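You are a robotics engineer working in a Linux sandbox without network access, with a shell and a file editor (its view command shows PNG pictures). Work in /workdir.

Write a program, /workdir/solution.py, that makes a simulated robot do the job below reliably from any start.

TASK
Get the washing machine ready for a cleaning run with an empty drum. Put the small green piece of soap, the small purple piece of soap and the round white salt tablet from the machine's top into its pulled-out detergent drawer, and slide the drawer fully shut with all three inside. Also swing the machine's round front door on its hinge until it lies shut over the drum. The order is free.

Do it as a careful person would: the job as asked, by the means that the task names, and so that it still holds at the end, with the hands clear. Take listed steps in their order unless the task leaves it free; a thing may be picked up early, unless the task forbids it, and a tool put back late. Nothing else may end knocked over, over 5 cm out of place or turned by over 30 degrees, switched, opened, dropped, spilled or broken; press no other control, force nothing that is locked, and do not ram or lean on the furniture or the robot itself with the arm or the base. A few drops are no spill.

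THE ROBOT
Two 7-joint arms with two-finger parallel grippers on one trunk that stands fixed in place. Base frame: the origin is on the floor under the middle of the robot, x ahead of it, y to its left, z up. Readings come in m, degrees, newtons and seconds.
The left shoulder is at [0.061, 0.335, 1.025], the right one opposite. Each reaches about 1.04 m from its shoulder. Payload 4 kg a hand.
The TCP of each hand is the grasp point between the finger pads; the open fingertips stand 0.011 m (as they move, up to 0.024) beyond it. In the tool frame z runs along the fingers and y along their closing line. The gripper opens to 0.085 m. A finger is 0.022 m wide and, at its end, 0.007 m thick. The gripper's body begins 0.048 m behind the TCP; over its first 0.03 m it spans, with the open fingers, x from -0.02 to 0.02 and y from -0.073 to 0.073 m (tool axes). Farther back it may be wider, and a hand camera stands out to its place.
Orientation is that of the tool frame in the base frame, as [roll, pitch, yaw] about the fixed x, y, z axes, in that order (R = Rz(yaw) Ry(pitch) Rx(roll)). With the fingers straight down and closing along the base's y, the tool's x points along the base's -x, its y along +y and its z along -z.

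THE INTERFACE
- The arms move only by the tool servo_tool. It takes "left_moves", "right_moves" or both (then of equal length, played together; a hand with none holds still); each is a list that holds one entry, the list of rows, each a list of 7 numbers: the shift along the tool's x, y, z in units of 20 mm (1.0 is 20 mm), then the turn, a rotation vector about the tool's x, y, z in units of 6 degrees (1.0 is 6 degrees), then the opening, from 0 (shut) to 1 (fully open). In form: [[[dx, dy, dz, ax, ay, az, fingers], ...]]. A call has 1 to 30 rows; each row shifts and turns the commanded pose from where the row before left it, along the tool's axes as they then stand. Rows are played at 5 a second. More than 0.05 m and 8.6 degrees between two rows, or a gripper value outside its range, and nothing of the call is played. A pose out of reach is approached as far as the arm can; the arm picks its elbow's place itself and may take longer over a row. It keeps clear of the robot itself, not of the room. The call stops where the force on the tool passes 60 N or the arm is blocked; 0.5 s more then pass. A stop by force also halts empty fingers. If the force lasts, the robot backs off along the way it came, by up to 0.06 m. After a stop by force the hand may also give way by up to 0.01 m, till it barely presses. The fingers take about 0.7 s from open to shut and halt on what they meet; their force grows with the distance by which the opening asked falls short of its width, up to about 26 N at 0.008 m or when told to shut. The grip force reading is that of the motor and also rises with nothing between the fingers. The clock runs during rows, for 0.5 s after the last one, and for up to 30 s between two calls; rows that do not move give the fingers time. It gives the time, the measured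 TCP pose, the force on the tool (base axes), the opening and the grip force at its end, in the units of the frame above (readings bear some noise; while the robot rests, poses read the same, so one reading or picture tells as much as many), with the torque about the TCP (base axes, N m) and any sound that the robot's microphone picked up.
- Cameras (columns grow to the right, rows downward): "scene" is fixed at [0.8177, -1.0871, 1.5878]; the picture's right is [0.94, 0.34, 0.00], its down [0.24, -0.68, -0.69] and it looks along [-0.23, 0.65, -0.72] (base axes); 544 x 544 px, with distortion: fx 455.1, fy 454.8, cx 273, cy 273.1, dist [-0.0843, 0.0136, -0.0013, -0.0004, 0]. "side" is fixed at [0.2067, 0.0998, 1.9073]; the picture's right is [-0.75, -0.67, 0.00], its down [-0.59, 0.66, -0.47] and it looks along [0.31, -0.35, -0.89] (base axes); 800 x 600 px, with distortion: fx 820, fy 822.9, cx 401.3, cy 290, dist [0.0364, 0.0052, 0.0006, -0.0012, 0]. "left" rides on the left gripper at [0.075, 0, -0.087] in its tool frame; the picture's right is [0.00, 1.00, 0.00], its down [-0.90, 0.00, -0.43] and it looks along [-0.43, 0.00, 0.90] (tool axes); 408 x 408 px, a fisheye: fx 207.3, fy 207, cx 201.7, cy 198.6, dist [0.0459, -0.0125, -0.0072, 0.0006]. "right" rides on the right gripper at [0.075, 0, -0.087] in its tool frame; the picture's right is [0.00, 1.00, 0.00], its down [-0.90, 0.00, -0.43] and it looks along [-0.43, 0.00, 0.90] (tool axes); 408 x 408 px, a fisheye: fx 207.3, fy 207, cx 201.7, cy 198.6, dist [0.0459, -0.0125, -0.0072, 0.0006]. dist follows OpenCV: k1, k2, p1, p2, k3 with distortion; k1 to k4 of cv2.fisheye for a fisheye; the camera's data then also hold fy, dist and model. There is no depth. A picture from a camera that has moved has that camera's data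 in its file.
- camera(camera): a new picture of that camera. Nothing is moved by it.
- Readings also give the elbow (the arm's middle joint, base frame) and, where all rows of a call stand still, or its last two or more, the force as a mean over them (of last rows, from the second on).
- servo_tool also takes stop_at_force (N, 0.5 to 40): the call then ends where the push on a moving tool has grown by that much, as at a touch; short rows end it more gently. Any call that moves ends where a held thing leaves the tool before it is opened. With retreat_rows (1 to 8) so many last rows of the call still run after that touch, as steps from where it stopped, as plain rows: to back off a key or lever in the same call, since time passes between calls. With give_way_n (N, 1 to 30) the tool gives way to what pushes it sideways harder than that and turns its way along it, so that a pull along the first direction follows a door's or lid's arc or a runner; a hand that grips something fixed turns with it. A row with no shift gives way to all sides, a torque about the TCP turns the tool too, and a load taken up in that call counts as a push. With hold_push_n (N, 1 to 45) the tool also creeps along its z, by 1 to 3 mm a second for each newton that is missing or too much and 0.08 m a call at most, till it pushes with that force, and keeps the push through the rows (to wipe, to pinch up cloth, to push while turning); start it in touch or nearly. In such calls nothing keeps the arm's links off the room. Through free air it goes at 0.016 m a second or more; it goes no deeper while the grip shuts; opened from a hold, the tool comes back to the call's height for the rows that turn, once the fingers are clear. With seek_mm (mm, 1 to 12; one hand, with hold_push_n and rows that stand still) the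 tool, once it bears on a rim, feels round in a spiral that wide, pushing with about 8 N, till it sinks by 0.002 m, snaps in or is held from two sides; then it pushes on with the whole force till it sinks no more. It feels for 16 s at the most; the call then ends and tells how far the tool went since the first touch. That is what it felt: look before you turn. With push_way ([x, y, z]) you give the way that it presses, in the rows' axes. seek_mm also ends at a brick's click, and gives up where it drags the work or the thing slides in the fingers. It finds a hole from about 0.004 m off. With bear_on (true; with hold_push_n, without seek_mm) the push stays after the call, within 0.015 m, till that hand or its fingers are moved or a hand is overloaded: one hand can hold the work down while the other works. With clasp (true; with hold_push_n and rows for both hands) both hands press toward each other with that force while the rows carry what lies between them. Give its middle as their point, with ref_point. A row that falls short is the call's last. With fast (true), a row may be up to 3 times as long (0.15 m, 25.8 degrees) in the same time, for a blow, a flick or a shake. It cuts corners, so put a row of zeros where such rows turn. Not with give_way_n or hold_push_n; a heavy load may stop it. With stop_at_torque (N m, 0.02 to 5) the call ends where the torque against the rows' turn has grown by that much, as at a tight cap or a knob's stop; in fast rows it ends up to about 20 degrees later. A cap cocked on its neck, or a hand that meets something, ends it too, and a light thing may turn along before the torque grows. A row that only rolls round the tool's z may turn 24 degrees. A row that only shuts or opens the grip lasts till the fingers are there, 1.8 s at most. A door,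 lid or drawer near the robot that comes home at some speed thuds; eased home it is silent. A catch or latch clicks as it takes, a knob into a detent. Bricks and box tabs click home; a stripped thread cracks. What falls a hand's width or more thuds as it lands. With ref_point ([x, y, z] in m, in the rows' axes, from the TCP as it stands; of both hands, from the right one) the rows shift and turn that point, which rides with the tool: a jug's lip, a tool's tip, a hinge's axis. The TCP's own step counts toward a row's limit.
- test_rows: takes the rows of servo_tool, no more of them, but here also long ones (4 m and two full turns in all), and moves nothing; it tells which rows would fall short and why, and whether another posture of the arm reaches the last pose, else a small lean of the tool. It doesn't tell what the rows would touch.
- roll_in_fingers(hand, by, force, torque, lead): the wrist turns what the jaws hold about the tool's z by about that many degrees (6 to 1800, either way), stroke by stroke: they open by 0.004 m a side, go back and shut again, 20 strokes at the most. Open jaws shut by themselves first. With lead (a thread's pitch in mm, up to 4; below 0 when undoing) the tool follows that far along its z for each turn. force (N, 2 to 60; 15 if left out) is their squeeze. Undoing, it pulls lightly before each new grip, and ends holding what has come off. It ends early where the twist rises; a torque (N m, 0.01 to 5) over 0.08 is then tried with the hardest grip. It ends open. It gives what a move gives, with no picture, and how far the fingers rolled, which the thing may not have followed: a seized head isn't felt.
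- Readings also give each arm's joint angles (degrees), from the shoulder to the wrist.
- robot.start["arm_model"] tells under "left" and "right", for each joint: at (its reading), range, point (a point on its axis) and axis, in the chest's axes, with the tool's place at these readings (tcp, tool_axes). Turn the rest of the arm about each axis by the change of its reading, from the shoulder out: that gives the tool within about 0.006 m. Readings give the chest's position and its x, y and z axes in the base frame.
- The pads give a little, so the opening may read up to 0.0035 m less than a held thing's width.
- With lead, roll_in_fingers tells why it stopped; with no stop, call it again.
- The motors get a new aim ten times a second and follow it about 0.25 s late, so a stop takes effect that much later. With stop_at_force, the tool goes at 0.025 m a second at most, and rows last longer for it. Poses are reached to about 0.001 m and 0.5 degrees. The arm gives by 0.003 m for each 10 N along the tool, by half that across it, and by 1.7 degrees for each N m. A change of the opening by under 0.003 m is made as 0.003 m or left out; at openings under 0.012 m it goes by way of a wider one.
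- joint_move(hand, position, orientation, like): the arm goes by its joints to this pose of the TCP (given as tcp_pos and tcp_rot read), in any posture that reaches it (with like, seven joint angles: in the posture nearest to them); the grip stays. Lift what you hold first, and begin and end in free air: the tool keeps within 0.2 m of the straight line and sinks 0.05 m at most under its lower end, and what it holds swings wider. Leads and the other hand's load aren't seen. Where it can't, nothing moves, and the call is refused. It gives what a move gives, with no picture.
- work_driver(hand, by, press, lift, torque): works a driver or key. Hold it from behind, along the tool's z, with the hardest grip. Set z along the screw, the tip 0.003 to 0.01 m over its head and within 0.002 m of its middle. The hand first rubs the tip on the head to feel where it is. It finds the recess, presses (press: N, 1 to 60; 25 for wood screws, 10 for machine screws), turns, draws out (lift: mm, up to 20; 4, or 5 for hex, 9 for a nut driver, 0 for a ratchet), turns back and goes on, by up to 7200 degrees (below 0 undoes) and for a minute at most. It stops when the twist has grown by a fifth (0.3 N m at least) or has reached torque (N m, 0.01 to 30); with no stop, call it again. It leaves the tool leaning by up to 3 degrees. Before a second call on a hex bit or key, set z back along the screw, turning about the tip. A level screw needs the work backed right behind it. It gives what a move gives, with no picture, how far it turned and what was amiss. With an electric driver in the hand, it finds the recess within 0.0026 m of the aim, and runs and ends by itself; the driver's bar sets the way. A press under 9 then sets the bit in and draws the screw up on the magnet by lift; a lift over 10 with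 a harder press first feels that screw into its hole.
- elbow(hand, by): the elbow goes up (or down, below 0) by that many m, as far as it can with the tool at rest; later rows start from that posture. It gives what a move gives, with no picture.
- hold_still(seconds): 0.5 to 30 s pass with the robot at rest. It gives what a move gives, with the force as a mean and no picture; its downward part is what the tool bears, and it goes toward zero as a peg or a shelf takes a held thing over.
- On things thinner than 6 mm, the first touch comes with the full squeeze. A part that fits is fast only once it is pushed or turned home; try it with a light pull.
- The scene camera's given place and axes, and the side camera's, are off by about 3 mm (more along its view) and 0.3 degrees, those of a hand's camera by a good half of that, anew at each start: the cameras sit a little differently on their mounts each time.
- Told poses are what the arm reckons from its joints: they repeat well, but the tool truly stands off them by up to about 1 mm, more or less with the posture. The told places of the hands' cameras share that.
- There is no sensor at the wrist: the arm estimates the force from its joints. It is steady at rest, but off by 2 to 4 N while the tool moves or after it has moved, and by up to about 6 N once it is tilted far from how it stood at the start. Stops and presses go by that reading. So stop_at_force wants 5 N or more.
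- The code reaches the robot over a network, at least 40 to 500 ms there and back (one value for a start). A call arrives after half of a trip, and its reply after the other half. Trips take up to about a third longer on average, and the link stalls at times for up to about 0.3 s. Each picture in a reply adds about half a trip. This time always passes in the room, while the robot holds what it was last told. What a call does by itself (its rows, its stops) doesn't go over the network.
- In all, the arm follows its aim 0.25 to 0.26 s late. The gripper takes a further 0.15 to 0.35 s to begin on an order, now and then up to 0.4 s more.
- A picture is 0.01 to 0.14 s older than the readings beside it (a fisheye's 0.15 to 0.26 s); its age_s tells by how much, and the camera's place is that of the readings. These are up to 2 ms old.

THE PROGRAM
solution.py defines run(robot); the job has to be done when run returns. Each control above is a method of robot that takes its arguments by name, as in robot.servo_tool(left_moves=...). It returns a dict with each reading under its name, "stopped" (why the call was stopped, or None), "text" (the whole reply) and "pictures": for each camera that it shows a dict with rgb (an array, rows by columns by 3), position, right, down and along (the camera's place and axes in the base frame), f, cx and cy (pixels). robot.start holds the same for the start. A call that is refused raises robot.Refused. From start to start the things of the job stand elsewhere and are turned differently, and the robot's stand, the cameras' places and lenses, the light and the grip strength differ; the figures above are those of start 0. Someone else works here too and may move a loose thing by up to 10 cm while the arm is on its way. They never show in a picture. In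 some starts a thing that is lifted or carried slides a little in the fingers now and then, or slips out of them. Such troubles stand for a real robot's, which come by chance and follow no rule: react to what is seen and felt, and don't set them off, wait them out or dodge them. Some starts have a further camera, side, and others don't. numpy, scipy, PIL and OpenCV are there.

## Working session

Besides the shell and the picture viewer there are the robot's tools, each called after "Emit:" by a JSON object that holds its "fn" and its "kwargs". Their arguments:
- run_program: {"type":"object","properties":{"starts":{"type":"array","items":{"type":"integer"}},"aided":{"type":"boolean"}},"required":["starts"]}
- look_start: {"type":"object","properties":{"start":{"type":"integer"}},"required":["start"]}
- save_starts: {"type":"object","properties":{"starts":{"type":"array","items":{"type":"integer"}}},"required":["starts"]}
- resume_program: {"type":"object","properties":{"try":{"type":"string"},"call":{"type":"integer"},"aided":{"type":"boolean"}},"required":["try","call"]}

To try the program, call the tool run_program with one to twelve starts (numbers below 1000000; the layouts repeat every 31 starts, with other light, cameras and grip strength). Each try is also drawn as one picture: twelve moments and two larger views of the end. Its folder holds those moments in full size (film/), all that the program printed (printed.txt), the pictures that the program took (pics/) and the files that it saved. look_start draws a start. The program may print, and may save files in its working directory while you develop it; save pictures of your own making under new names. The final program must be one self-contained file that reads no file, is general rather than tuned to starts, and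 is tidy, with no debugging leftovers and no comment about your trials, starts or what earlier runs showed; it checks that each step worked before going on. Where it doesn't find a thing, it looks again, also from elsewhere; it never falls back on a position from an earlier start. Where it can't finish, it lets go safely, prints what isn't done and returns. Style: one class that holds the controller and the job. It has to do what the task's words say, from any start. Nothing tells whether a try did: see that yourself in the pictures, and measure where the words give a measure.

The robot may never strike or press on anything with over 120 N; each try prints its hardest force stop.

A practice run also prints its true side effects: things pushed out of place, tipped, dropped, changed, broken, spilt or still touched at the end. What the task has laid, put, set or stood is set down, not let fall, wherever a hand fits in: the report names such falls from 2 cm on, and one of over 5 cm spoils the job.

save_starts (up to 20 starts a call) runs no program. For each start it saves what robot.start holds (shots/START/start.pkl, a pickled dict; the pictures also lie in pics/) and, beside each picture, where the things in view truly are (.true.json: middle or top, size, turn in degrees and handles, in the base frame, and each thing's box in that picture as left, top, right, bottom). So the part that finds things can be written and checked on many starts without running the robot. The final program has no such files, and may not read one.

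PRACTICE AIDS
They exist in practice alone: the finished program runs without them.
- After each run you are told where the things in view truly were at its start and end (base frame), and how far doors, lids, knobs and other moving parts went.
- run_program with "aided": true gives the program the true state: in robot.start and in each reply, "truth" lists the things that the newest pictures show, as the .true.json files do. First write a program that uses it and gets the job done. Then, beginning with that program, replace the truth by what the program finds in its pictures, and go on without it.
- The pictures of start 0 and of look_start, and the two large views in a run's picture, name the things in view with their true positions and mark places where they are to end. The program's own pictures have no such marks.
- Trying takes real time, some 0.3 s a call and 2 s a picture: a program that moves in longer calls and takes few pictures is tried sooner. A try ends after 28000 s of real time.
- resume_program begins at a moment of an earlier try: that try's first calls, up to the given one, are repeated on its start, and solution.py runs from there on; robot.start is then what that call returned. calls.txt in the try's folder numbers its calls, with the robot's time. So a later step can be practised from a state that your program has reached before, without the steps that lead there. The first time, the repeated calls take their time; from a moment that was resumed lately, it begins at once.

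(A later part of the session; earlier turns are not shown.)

Emit:
{"fn": "run_program", "kwargs": {"starts": [21700,31003,46505,62006,77507,93008,124009,155010,186011,217012,248013,279014]}}

```text
start 21700: the program ran to its end; ended at 219 s after 116 calls; force stops 0; side effects: none; picture: runs/016_start21700/film.png
truly, at the start (base frame, m): salt tablet middle [0.718, -0.1, 0.858], turned -121.0 degrees; detergent drawer top [0.519, -0.339, 0.72], turned -45.0 degrees; soap end middle [0.841, -0.11, 0.857], turned -52.0 degrees; soap end middle [0.928, -0.277, 0.857], turned -54.0 degrees; detergent drawer middle [0.506, -0.352, 0.748], slid to 0.15 (shut 0.0, open 0.16); washing machine door middle [0.483, -0.493, 0.44], turned to 60.0 degrees (shut 0.0, open 150.0); iron plug middle [0.581, 0.197, 0.948], turned -135.0 degrees; washing machine programme dial middle [0.717, -0.467, 0.765], turned to -0.0 degrees (shut 0.0, open 315.0)
truly, at the end (base frame, m): salt tablet middle [0.651, -0.276, 0.728], turned 172.0 degrees; soap end middle [0.583, -0.206, 0.727], turned -135.0 degrees; soap end middle [0.617, -0.241, 0.727], turned -135.0 degrees; detergent drawer middle [0.612, -0.246, 0.748], slid to -0.0 (shut 0.0, open 0.16); washing machine door middle [0.696, -0.421, 0.44], turned to -0.0 degrees (shut 0.0, open 150.0); washing machine programme dial middle [0.717, -0.467, 0.765], turned to -0.0 degrees (shut 0.0, open 315.0); washing machine plug middle [0.65, -0.409, 0.685], turned -149.0 degrees; washing machine temperature button middle [0.792, -0.533, 0.752], slid to -0.0 (shut 0.0, open 0.003); iron plug middle [0.581, 0.197, 0.948], turned -135.0 degrees; washing machine start button middle [0.858, -0.598, 0.742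], slid to -0.0 (shut 0.0, open 0.003)
truly, parts that move: detergent drawer slides from 0 (shut) to 160 (open) mm: 150 at the start, -0 to 155.5 on the way, -0 at the end; washing machine door turns from 0 (shut) to 150 (open) degrees: 60 at the start, -0 to 60 on the way, -0 at the end; washing machine programme dial turns from 0 (shut) to 315 (open) degrees: -0 at the start, -0 to -0 on the way, -0 at the end; washing machine temperature button slides from 0 (shut) to 3 (open) mm: -0 at the start, -0 to -0 on the way, -0 at the end; washer tap turns from 0 (shut) to 170 (open) degrees: -0 at the start, -0 to -0 on the way, -0 at the end; washing machine start button slides from 0 (shut) to 3 (open) mm: -0 at the start, -0 to -0 on the way, -0 at the end; washing machine drum turns from 0 (shut) to 360 (open) degrees: 0 at the start, 0 to 0 on the way, 0 at the end
load_one: the thing slipped out of the fingers
Done.

start 31003: the program ran to its end; ended at 185 s after 101 calls; force stops 0; side effects: none; picture: runs/016_start31003/film.png
truly, at the start (base frame, m): salt tablet middle [0.622, -0.028, 0.858], turned 114.0 degrees; detergent drawer top [0.519, -0.269, 0.72], turned -45.0 degrees; soap end middle [0.636, -0.218, 0.857], turned -17.0 degrees; soap end middle [0.931, -0.317, 0.857], turned 99.0 degrees; detergent drawer middle [0.506, -0.281, 0.748], slid to 0.15 (shut 0.0, open 0.16); washing machine door middle [0.483, -0.422, 0.44], turned to 60.0 degrees (shut 0.0, open 150.0); iron plug middle [0.581, 0.268, 0.948], turned -135.0 degrees; washing machine programme dial middle [0.717, -0.396, 0.765], turned to -0.0 degrees (shut 0.0, open 315.0)
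truly, at the end (base frame, m): salt tablet middle [0.583, -0.134, 0.728], turned 37.0 degrees; soap end middle [0.651, -0.205, 0.727], turned -45.0 degrees; soap end middle [0.619, -0.172, 0.727], turned 45.0 degrees; detergent drawer middle [0.612, -0.175, 0.748], slid to -0.0 (shut 0.0, open 0.16); washing machine door middle [0.696, -0.35, 0.44], turned to -0.0 degrees (shut 0.0, open 150.0); washing machine programme dial middle [0.717, -0.396, 0.765], turned to -0.0 degrees (shut 0.0, open 315.0); washing machine plug middle [0.65, -0.338, 0.685], turned -149.0 degrees; washing machine temperature button middle [0.792, -0.462, 0.752], slid to -0.0 (shut 0.0, open 0.003); iron plug middle [0.581, 0.268, 0.948], turned -135.0 degrees; washing machine start button middle [0.859, -0.527, 0.742], slid to -0.0 (shut 0.0, open 0.003)
truly, parts that move: detergent drawer slides from 0 (shut) to 160 (open) mm: 150 at the start, -0 to 150 on the way, -0 at the end; washing machine door turns from 0 (shut) to 150 (open) degrees: 60 at the start, -0 to 60 on the way, -0 at the end; washing machine programme dial turns from 0 (shut) to 315 (open) degrees: -0 at the start, -0 to -0 on the way, -0 at the end; washing machine temperature button slides from 0 (shut) to 3 (open) mm: -0 at the start, -0 to -0 on the way, -0 at the end; washing machine start button slides from 0 (shut) to 3 (open) mm: -0 at the start, -0 to -0 on the way, -0 at the end; washing machine drum turns from 0 (shut) to 360 (open) degrees: 0 at the start, 0 to 0 on the way, 0 at the end
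Done.

start 46505: the program ran to its end; ended at 234 s after 130 calls; force stops 0; side effects: none; picture: runs/016_start46505/film.png
truly, at the start (base frame, m): salt tablet middle [0.643, -0.137, 0.858], turned 170.0 degrees; detergent drawer top [0.519, -0.269, 0.72], turned -45.0 degrees; soap end middle [0.635, -0.014, 0.857], turned 122.0 degrees; soap end middle [0.826, 0.002, 0.857], turned -69.0 degrees; detergent drawer middle [0.506, -0.281, 0.748], slid to 0.15 (shut 0.0, open 0.16); washing machine door middle [0.483, -0.422, 0.44], turned to 60.0 degrees (shut 0.0, open 150.0); iron plug middle [0.581, 0.268, 0.948], turned -135.0 degrees; washing machine programme dial middle [0.717, -0.396, 0.765], turned to -0.0 degrees (shut 0.0, open 315.0)
truly, at the end (base frame, m): salt tablet middle [0.65, -0.204, 0.728], turned 104.0 degrees; soap end middle [0.585, -0.137, 0.727], turned 45.0 degrees; soap end middle [0.617, -0.17, 0.727], turned -135.0 degrees; detergent drawer middle [0.612, -0.175, 0.748], slid to -0.0 (shut 0.0, open 0.16); washing machine door middle [0.696, -0.35, 0.44], turned to -0.0 degrees (shut 0.0, open 150.0); washing machine programme dial middle [0.717, -0.396, 0.765], turned to -0.0 degrees (shut 0.0, open 315.0); washing machine plug middle [0.65, -0.338, 0.685], turned -149.0 degrees; washing machine temperature button middle [0.792, -0.462, 0.752], slid to -0.0 (shut 0.0, open 0.003); iron plug middle [0.581, 0.268, 0.948], turned -135.0 degrees; washing machine start button middle [0.859, -0.527, 0.742], slid to -0.0 (shut 0.0, open 0.003)
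truly, parts that move: detergent drawer slides from 0 (shut) to 160 (open) mm: 150 at the start, -0 to 153.8 on the way, -0 at the end; washing machine door turns from 0 (shut) to 150 (open) degrees: 60 at the start, -0 to 60 on the way, -0 at the end; washing machine programme dial turns from 0 (shut) to 315 (open) degrees: -0 at the start, -0 to -0 on the way, -0 at the end; washing machine temperature button slides from 0 (shut) to 3 (open) mm: -0 at the start, -0 to -0 on the way, -0 at the end; washing machine start button slides from 0 (shut) to 3 (open) mm: -0 at the start, -0 to -0 on the way, -0 at the end; washing machine drum turns from 0 (shut) to 360 (open) degrees: 0 at the start, 0 to 0 on the way, 0 at the end
load_one: the thing slipped out of the fingers
load_one: the fingers did not get hold of the purple soap
Done.

start 62006: the program ran to its end; ended at 239 s after 127 calls; force stops 0; side effects: none; picture: runs/016_start62006/film.png
truly, at the start (base frame, m): salt tablet middle [0.819, 0.142, 0.858], turned -98.0 degrees; detergent drawer top [0.519, -0.269, 0.72], turned -45.0 degrees; soap end middle [0.89, 0.098, 0.857], turned 63.0 degrees; soap end middle [0.855, 0.031, 0.857], turned 95.0 degrees; detergent drawer middle [0.506, -0.281, 0.748], slid to 0.15 (shut 0.0, open 0.16); washing machine door middle [0.483, -0.422, 0.44], turned to 60.0 degrees (shut 0.0, open 150.0); iron plug middle [0.581, 0.268, 0.948], turned -135.0 degrees; washing machine cord middle [0.872, -0.12, 0.83]
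truly, at the end (base frame, m): salt tablet middle [0.584, -0.132, 0.728], turned 161.0 degrees; soap end middle [0.618, -0.168, 0.727], turned -45.0 degrees; soap end middle [0.651, -0.2, 0.727], turned 45.0 degrees; detergent drawer middle [0.612, -0.175, 0.748], slid to -0.0 (shut 0.0, open 0.16); washing machine door middle [0.696, -0.35, 0.44], turned to -0.0 degrees (shut 0.0, open 150.0); washing machine programme dial middle [0.717, -0.396, 0.765], turned to -0.0 degrees (shut 0.0, open 315.0); washing machine plug middle [0.65, -0.338, 0.685], turned -149.0 degrees; washing machine temperature button middle [0.792, -0.462, 0.752], slid to -0.0 (shut 0.0, open 0.003); iron plug middle [0.581, 0.268, 0.948], turned -135.0 degrees; washing machine start button middle [0.859, -0.527, 0.742], slid to -0.0 (shut 0.0, open 0.003)
truly, parts that move: detergent drawer slides from 0 (shut) to 160 (open) mm: 150 at the start, -0 to 150 on the way, -0 at the end; washing machine door turns from 0 (shut) to 150 (open) degrees: 60 at the start, -0 to 60 on the way, -0 at the end; washing machine programme dial turns from 0 (shut) to 315 (open) degrees: -0 at the start, -0 to -0 on the way, -0 at the end; washing machine temperature button slides from 0 (shut) to 3 (open) mm: -0 at the start, -0 to -0 on the way, -0 at the end; washer tap turns from 0 (shut) to 170 (open) degrees: -0 at the start, -0 to -0 on the way, -0 at the end; washing machine start button slides from 0 (shut) to 3 (open) mm: -0 at the start, -0 to -0 on the way, -0 at the end; washing machine drum turns from 0 (shut) to 360 (open) degrees: 0 at the start, 0 to 0 on the way, 0 at the end
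load_one: the thing slipped out of the fingers
Done.

start 77507: the program ran to its end; ended at 264 s after 134 calls; force stops 0; side effects: none; picture: runs/016_start77507/film.png
truly, at the start (base frame, m): salt tablet middle [0.656, -0.086, 0.858], turned 69.0 degrees; detergent drawer top [0.519, -0.269, 0.72], turned -45.0 degrees; soap end middle [0.682, -0.207, 0.857], turned 99.0 degrees; soap end middle [0.868, 0.048, 0.857], turned -2.0 degrees; detergent drawer middle [0.506, -0.282, 0.748], slid to 0.15 (shut 0.0, open 0.16); washing machine door middle [0.483, -0.422, 0.44], turned to 60.0 degrees (shut 0.0, open 150.0); iron plug middle [0.581, 0.268, 0.948], turned -135.0 degrees
truly, at the end (base frame, m): salt tablet middle [0.652, -0.205, 0.728], turned 62.0 degrees; soap end middle [0.585, -0.139, 0.727], turned -45.0 degrees; soap end middle [0.617, -0.171, 0.727], turned -45.0 degrees; detergent drawer middle [0.612, -0.175, 0.748], slid to -0.0 (shut 0.0, open 0.16); washing machine door middle [0.696, -0.35, 0.44], turned to -0.0 degrees (shut 0.0, open 150.0); washing machine programme dial middle [0.717, -0.396, 0.765], turned to -0.0 degrees (shut 0.0, open 315.0); washing machine plug middle [0.65, -0.338, 0.685], turned -149.0 degrees; washing machine temperature button middle [0.792, -0.462, 0.752], slid to -0.0 (shut 0.0, open 0.003); iron plug middle [0.581, 0.268, 0.948], turned -135.0 degrees; washing machine start button middle [0.858, -0.528, 0.742], slid to -0.0 (shut 0.0, open 0.003)
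truly, parts that move: detergent drawer slides from 0 (shut) to 160 (open) mm: 150 at the start, -0 to 150.7 on the way, -0 at the end; washing machine door turns from 0 (shut) to 150 (open) degrees: 60 at the start, -0 to 60 on the way, -0 at the end; washing machine programme dial turns from 0 (shut) to 315 (open) degrees: -0 at the start, -0 to -0 on the way, -0 at the end; washing machine temperature button slides from 0 (shut) to 3 (open) mm: -0 at the start, -0 to -0 on the way, -0 at the end; washing machine start button slides from 0 (shut) to 3 (open) mm: -0 at the start, -0 to -0 on the way, -0 at the end; washing machine drum turns from 0 (shut) to 360 (open) degrees: 0 at the start, 0 to 0 on the way, 0 at the end
load_one: the thing slipped out of the fingers
load_one: the fingers did not get hold of the green soap
Done.

start 93008: the program ran to its end; ended at 207 s after 114 calls; force stops 0; side effects: none; picture: runs/016_start93008/film.png
truly, at the start (base frame, m): salt tablet middle [0.722, 0.139, 0.858], turned 72.0 degrees; detergent drawer top [0.448, -0.269, 0.72], turned -45.0 degrees; soap end middle [0.808, -0.014, 0.857], turned -154.0 degrees; soap end middle [0.656, -0.143, 0.857], turned -39.0 degrees; detergent drawer middle [0.435, -0.282, 0.748], slid to 0.15 (shut 0.0, open 0.16); washing machine door middle [0.412, -0.422, 0.44], turned to 60.0 degrees (shut 0.0, open 150.0); iron plug middle [0.51, 0.268, 0.948], turned -135.0 degrees; washing machine programme dial middle [0.646, -0.396, 0.765], turned to -0.0 degrees (shut 0.0, open 315.0)
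truly, at the end (base frame, m): salt tablet middle [0.515, -0.135, 0.728], turned -54.0 degrees; soap end middle [0.547, -0.168, 0.727], turned 135.0 degrees; soap end middle [0.581, -0.202, 0.727], turned -45.0 degrees; detergent drawer middle [0.542, -0.175, 0.748], slid to -0.0 (shut 0.0, open 0.16); washing machine door middle [0.625, -0.35, 0.44], turned to -0.0 degrees (shut 0.0, open 150.0); washing machine programme dial middle [0.646, -0.396, 0.765], turned to -0.0 degrees (shut 0.0, open 315.0); iron plug middle [0.51, 0.268, 0.948], turned -135.0 degrees; washing machine plug middle [0.579, -0.338, 0.685], turned -149.0 degrees; washing machine temperature button middle [0.721, -0.462, 0.752], slid to -0.0 (shut 0.0, open 0.003); washing machine start button middle [0.788, -0.528, 0.742], slid to -0.0 (shut 0.0, open 0.003)
truly, parts that move: detergent drawer slides from 0 (shut) to 160 (open) mm: 150 at the start, -0 to 150 on the way, -0 at the end; washing machine door turns from 0 (shut) to 150 (open) degrees: 60 at the start, -0 to 60 on the way, -0 at the end; washing machine programme dial turns from 0 (shut) to 315 (open) degrees: -0 at the start, -0 to -0 on the way, -0 at the end; washing machine temperature button slides from 0 (shut) to 3 (open) mm: -0 at the start, -0 to -0 on the way, -0 at the end; washer tap turns from 0 (shut) to 170 (open) degrees: -0 at the start, -0 to -0 on the way, -0 at the end; washing machine start button slides from 0 (shut) to 3 (open) mm: -0 at the start, -0 to -0 on the way, -0 at the end; washing machine drum turns from 0 (shut) to 360 (open) degrees: 0 at the start, 0 to 0 on the way, 0 at the end
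Done.

start 124009: the program ran to its end; ended at 214 s after 126 calls; force stops 0; side effects: none; picture: runs/016_start124009/film.png
truly, at the start (base frame, m): salt tablet middle [0.796, -0.102, 0.858], turned 174.0 degrees; detergent drawer top [0.519, -0.269, 0.72], turned -45.0 degrees; soap end middle [0.701, -0.17, 0.857], turned 33.0 degrees; soap end middle [0.867, -0.235, 0.857], turned 91.0 degrees; detergent drawer middle [0.506, -0.281, 0.748], slid to 0.15 (shut 0.0, open 0.16); washing machine door middle [0.483, -0.422, 0.44], turned to 60.0 degrees (shut 0.0, open 150.0); iron plug middle [0.581, 0.268, 0.948], turned -135.0 degrees
truly, at the end (base frame, m): salt tablet middle [0.584, -0.134, 0.728], turned 116.0 degrees; soap end middle [0.652, -0.203, 0.727], turned -45.0 degrees; soap end middle [0.617, -0.168, 0.727], turned 45.0 degrees; detergent drawer middle [0.612, -0.175, 0.748], slid to -0.0 (shut 0.0, open 0.16); washing machine door middle [0.696, -0.35, 0.44], turned to -0.0 degrees (shut 0.0, open 150.0); washing machine programme dial middle [0.717, -0.396, 0.765], turned to -0.0 degrees (shut 0.0, open 315.0); washing machine plug middle [0.65, -0.338, 0.685], turned -149.0 degrees; iron plug middle [0.581, 0.268, 0.948], turned -135.0 degrees; washing machine temperature button middle [0.792, -0.462, 0.752], slid to -0.0 (shut 0.0, open 0.003); washing machine start button middle [0.859, -0.527, 0.742], slid to -0.0 (shut 0.0, open 0.003)
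truly, parts that move: detergent drawer slides from 0 (shut) to 160 (open) mm: 150 at the start, -0 to 150 on the way, -0 at the end; washing machine door turns from 0 (shut) to 150 (open) degrees: 60 at the start, -0 to 60 on the way, -0 at the end; washing machine programme dial turns from 0 (shut) to 315 (open) degrees: -0 at the start, -0 to -0 on the way, -0 at the end; washing machine temperature button slides from 0 (shut) to 3 (open) mm: -0 at the start, -0 to -0 on the way, -0 at the end; washing machine start button slides from 0 (shut) to 3 (open) mm: -0 at the start, -0 to -0 on the way, -0 at the end; washer tap turns from 0 (shut) to 170 (open) degrees: -0 at the start, -0 to -0 on the way, -0 at the end; washing machine drum turns from 0 (shut) to 360 (open) degrees: 0 at the start, 0 to 0 on the way, 0 at the end
load_one: the fingers did not get hold of the purple soap
Done.

start 155010: the program ran to its end; ended at 209 s after 111 calls; force stops 0; side effects: none; picture: runs/016_start155010/film.png
truly, at the start (base frame, m): salt tablet middle [0.711, -0.071, 0.858], turned 72.0 degrees; detergent drawer top [0.448, -0.269, 0.72], turned -45.0 degrees; soap end middle [0.791, 0.094, 0.857], turned 149.0 degrees; soap end middle [0.729, -0.275, 0.857], turned 102.0 degrees; detergent drawer middle [0.436, -0.281, 0.748], slid to 0.15 (shut 0.0, open 0.16); washing machine door middle [0.412, -0.422, 0.44], turned to 60.0 degrees (shut 0.0, open 150.0); iron plug middle [0.51, 0.268, 0.948], turned -135.0 degrees
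truly, at the end (base frame, m): salt tablet middle [0.514, -0.137, 0.728], turned 1.0 degrees; soap end middle [0.545, -0.169, 0.727], turned -45.0 degrees; soap end middle [0.581, -0.204, 0.727], turned 135.0 degrees; detergent drawer middle [0.542, -0.175, 0.748], slid to -0.0 (shut 0.0, open 0.16); washing machine door middle [0.625, -0.35, 0.44], turned to -0.0 degrees (shut 0.0, open 150.0); iron plug middle [0.51, 0.268, 0.948], turned -135.0 degrees; washing machine programme dial middle [0.646, -0.396, 0.765], turned to -0.0 degrees (shut 0.0, open 315.0); washing machine plug middle [0.579, -0.338, 0.685], turned -149.0 degrees; washing machine temperature button middle [0.721, -0.462, 0.752], slid to -0.0 (shut 0.0, open 0.003); washing machine start button middle [0.788, -0.527, 0.742], slid to -0.0 (shut 0.0, open 0.003)
truly, parts that move: detergent drawer slides from 0 (shut) to 160 (open) mm: 150 at the start, -0 to 150 on the way, -0 at the end; washing machine door turns from 0 (shut) to 150 (open) degrees: 60 at the start, -0 to 60 on the way, -0 at the end; washing machine programme dial turns from 0 (shut) to 315 (open) degrees: -0 at the start, -0 to -0 on the way, -0 at the end; washing machine temperature button slides from 0 (shut) to 3 (open) mm: -0 at the start, -0 to -0 on the way, -0 at the end; washing machine start button slides from 0 (shut) to 3 (open) mm: -0 at the start, -0 to -0 on the way, -0 at the end; washer tap turns from 0 (shut) to 170 (open) degrees: -0 at the start, -0 to -0 on the way, -0 at the end; washing machine drum turns from 0 (shut) to 360 (open) degrees: 0 at the start, 0 to 0 on the way, 0 at the end
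load_one: the green soap is not where it was seen
Done.

start 186011: the program ran to its end; ended at 182 s after 98 calls; force stops 0; side effects: none; picture: runs/016_start186011/film.png
truly, at the start (base frame, m): salt tablet middle [0.692, -0.11, 0.858], turned 157.0 degrees; detergent drawer top [0.448, -0.269, 0.72], turned -45.0 degrees; soap end middle [0.868, 0.106, 0.857], turned -135.0 degrees; soap end middle [0.661, -0.067, 0.857], turned -65.0 degrees; detergent drawer middle [0.436, -0.281, 0.748], slid to 0.15 (shut 0.0, open 0.16); washing machine door middle [0.412, -0.422, 0.44], turned to 60.0 degrees (shut 0.0, open 150.0); iron plug middle [0.51, 0.268, 0.948], turned -135.0 degrees; washing machine programme dial middle [0.646, -0.396, 0.765], turned to -0.0 degrees (shut 0.0, open 315.0); washing machine temperature button middle [0.721, -0.462, 0.752], slid to -0.0 (shut 0.0, open 0.003)
truly, at the end (base frame, m): salt tablet middle [0.513, -0.13, 0.728], turned 89.0 degrees; soap end middle [0.547, -0.165, 0.727], turned 135.0 degrees; soap end middle [0.583, -0.201, 0.727], turned -45.0 degrees; detergent drawer middle [0.542, -0.175, 0.748], slid to -0.0 (shut 0.0, open 0.16); washing machine door middle [0.625, -0.35, 0.44], turned to -0.0 degrees (shut 0.0, open 150.0); iron plug middle [0.51, 0.268, 0.948], turned -135.0 degrees; washing machine programme dial middle [0.646, -0.396, 0.765], turned to -0.0 degrees (shut 0.0, open 315.0); washing machine plug middle [0.579, -0.338, 0.685], turned -149.0 degrees; washing machine temperature button middle [0.721, -0.462, 0.752], slid to -0.0 (shut 0.0, open 0.003); washing machine start button middle [0.788, -0.527, 0.742], slid to -0.0 (shut 0.0, open 0.003)
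truly, parts that move: detergent drawer slides from 0 (shut) to 160 (open) mm: 150 at the start, -0 to 150 on the way, -0 at the end; washing machine door turns from 0 (shut) to 150 (open) degrees: 60 at the start, -0 to 60 on the way, -0 at the end; washing machine programme dial turns from 0 (shut) to 315 (open) degrees: -0 at the start, -0 to -0 on the way, -0 at the end; washing machine temperature button slides from 0 (shut) to 3 (open) mm: -0 at the start, -0 to -0 on the way, -0 at the end; washing machine start button slides from 0 (shut) to 3 (open) mm: -0 at the start, -0 to -0 on the way, -0 at the end; washing machine drum turns from 0 (shut) to 360 (open) degrees: 0 at the start, 0 to 0 on the way, 0 at the end
Done.

start 217012: the program ran to its end; ended at 224 s after 100 calls; force stops 0; side effects: none; picture: runs/016_start217012/film.png
truly, at the start (base frame, m): salt tablet middle [0.727, -0.254, 0.858], turned 58.0 degrees; detergent drawer top [0.448, -0.269, 0.72], turned -45.0 degrees; soap end middle [0.898, -0.123, 0.857], turned -5.0 degrees; soap end middle [0.793, -0.269, 0.857], turned -149.0 degrees; detergent drawer middle [0.436, -0.281, 0.748], slid to 0.15 (shut 0.0, open 0.16); washing machine door middle [0.412, -0.422, 0.44], turned to 60.0 degrees (shut 0.0, open 150.0); washing machine cord middle [0.802, -0.12, 0.83]
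truly, at the end (base frame, m): salt tablet middle [0.58, -0.205, 0.728], turned 66.0 degrees; soap end middle [0.546, -0.17, 0.727], turned -45.0 degrees; soap end middle [0.512, -0.135, 0.727], turned 135.0 degrees; detergent drawer middle [0.542, -0.175, 0.748], slid to -0.0 (shut 0.0, open 0.16); washing machine door middle [0.625, -0.35, 0.44], turned to -0.0 degrees (shut 0.0, open 150.0); washing machine programme dial middle [0.646, -0.396, 0.765], turned to -0.0 degrees (shut 0.0, open 315.0); washing machine plug middle [0.579, -0.338, 0.685], turned -149.0 degrees; washing machine temperature button middle [0.721, -0.462, 0.752], slid to -0.0 (shut 0.0, open 0.003); washing machine start button middle [0.788, -0.527, 0.742], slid to -0.0 (shut 0.0, open 0.003)
truly, parts that move: detergent drawer slides from 0 (shut) to 160 (open) mm: 150 at the start, -0 to 150 on the way, -0 at the end; washing machine door turns from 0 (shut) to 150 (open) degrees: 60 at the start, -0 to 60 on the way, -0 at the end; washing machine programme dial turns from 0 (shut) to 315 (open) degrees: -0 at the start, -0 to -0 on the way, -0 at the end; washing machine temperature button slides from 0 (shut) to 3 (open) mm: -0 at the start, -0 to -0 on the way, -0 at the end; washing machine start button slides from 0 (shut) to 3 (open) mm: -0 at the start, -0 to -0 on the way, -0 at the end; washer tap turns from 0 (shut) to 170 (open) degrees: -0 at the start, -0 to -0 on the way, -0 at the end; washing machine drum turns from 0 (shut) to 360 (open) degrees: 0 at the start, 0 to 0 on the way, 0 at the end
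Done.

start 248013: the program ran to its end; ended at 209 s after 110 calls; force stops 0; side effects: none; picture: runs/016_start248013/film.png
truly, at the start (base frame, m): salt tablet middle [0.814, -0.269, 0.858], turned -37.0 degrees; detergent drawer top [0.519, -0.269, 0.72], turned -45.0 degrees; soap end middle [0.882, -0.226, 0.857], turned 60.0 degrees; soap end middle [0.915, 0.027, 0.857], turned 88.0 degrees; detergent drawer middle [0.506, -0.282, 0.748], slid to 0.15 (shut 0.0, open 0.16); washing machine door middle [0.483, -0.422, 0.44], turned to 60.0 degrees (shut 0.0, open 150.0); iron plug middle [0.581, 0.268, 0.948], turned -135.0 degrees
truly, at the end (base frame, m): salt tablet middle [0.654, -0.203, 0.728], turned -90.0 degrees; soap end middle [0.585, -0.135, 0.727], turned 135.0 degrees; soap end middle [0.62, -0.169, 0.727], turned 45.0 degrees; detergent drawer middle [0.612, -0.175, 0.748], slid to -0.0 (shut 0.0, open 0.16); washing machine door middle [0.696, -0.35, 0.44], turned to -0.0 degrees (shut 0.0, open 150.0); washing machine programme dial middle [0.717, -0.396, 0.765], turned to -0.0 degrees (shut 0.0, open 315.0); washing machine plug middle [0.65, -0.338, 0.685], turned -149.0 degrees; washing machine temperature button middle [0.792, -0.462, 0.752], slid to -0.0 (shut 0.0, open 0.003); iron plug middle [0.581, 0.268, 0.948], turned -135.0 degrees; washing machine start button middle [0.858, -0.528, 0.742], slid to -0.0 (shut 0.0, open 0.003)
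truly, parts that move: detergent drawer slides from 0 (shut) to 160 (open) mm: 150 at the start, -0 to 150.5 on the way, -0 at the end; washing machine door turns from 0 (shut) to 150 (open) degrees: 60 at the start, -0 to 60 on the way, -0 at the end; washing machine programme dial turns from 0 (shut) to 315 (open) degrees: -0 at the start, -0 to -0 on the way, -0 at the end; washing machine temperature button slides from 0 (shut) to 3 (open) mm: -0 at the start, -0 to -0 on the way, -0 at the end; washing machine start button slides from 0 (shut) to 3 (open) mm: -0 at the start, -0 to -0 on the way, -0 at the end; washer tap turns from 0 (shut) to 170 (open) degrees: -0 at the start, -0 to -0 on the way, -0 at the end; washing machine drum turns from 0 (shut) to 360 (open) degrees: 0 at the start, 0 to 0 on the way, 0 at the end
Done.

start 279014: the program ran to its end; ended at 199 s after 101 calls; force stops 0; side effects: none; picture: runs/016_start279014/film.png
truly, at the start (base frame, m): salt tablet middle [0.795, -0.342, 0.858], turned 82.0 degrees; detergent drawer top [0.519, -0.339, 0.72], turned -45.0 degrees; soap end middle [0.778, -0.093, 0.857], turned -68.0 degrees; soap end middle [0.861, -0.473, 0.857], turned -68.0 degrees; detergent drawer middle [0.506, -0.352, 0.748], slid to 0.15 (shut 0.0, open 0.16); washing machine door middle [0.483, -0.493, 0.44], turned to 60.0 degrees (shut 0.0, open 150.0); iron plug middle [0.581, 0.197, 0.948], turned -135.0 degrees
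truly, at the end (base frame, m): salt tablet middle [0.654, -0.276, 0.728], turned 59.0 degrees; soap end middle [0.584, -0.208, 0.727], turned -135.0 degrees; soap end middle [0.618, -0.241, 0.727], turned -135.0 degrees; detergent drawer middle [0.612, -0.246, 0.748], slid to -0.0 (shut 0.0, open 0.16); washing machine door middle [0.696, -0.421, 0.44], turned to -0.0 degrees (shut 0.0, open 150.0); washing machine programme dial middle [0.717, -0.467, 0.765], turned to -0.0 degrees (shut 0.0, open 315.0); washing machine plug middle [0.65, -0.409, 0.685], turned -149.0 degrees; washing machine temperature button middle [0.792, -0.533, 0.752], slid to -0.0 (shut 0.0, open 0.003); iron plug middle [0.581, 0.197, 0.948], turned -135.0 degrees; washing machine start button middle [0.859, -0.598, 0.742], slid to -0.0 (shut 0.0, open 0.003)
truly, parts that move: detergent drawer slides from 0 (shut) to 160 (open) mm: 150 at the start, -0 to 151.4 on the way, -0 at the end; washing machine door turns from 0 (shut) to 150 (open) degrees: 60 at the start, -0 to 60 on the way, -0 at the end; washing machine programme dial turns from 0 (shut) to 315 (open) degrees: -0 at the start, -0 to -0 on the way, -0 at the end; washing machine temperature button slides from 0 (shut) to 3 (open) mm: -0 at the start, -0 to -0 on the way, -0 at the end; washing machine start button slides from 0 (shut) to 3 (open) mm: -0 at the start, -0 to -0 on the way, -0 at the end; washing machine drum turns from 0 (shut) to 360 (open) degrees: 0 at the start, 0 to 0 on the way, 0 at the end
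Done.
```

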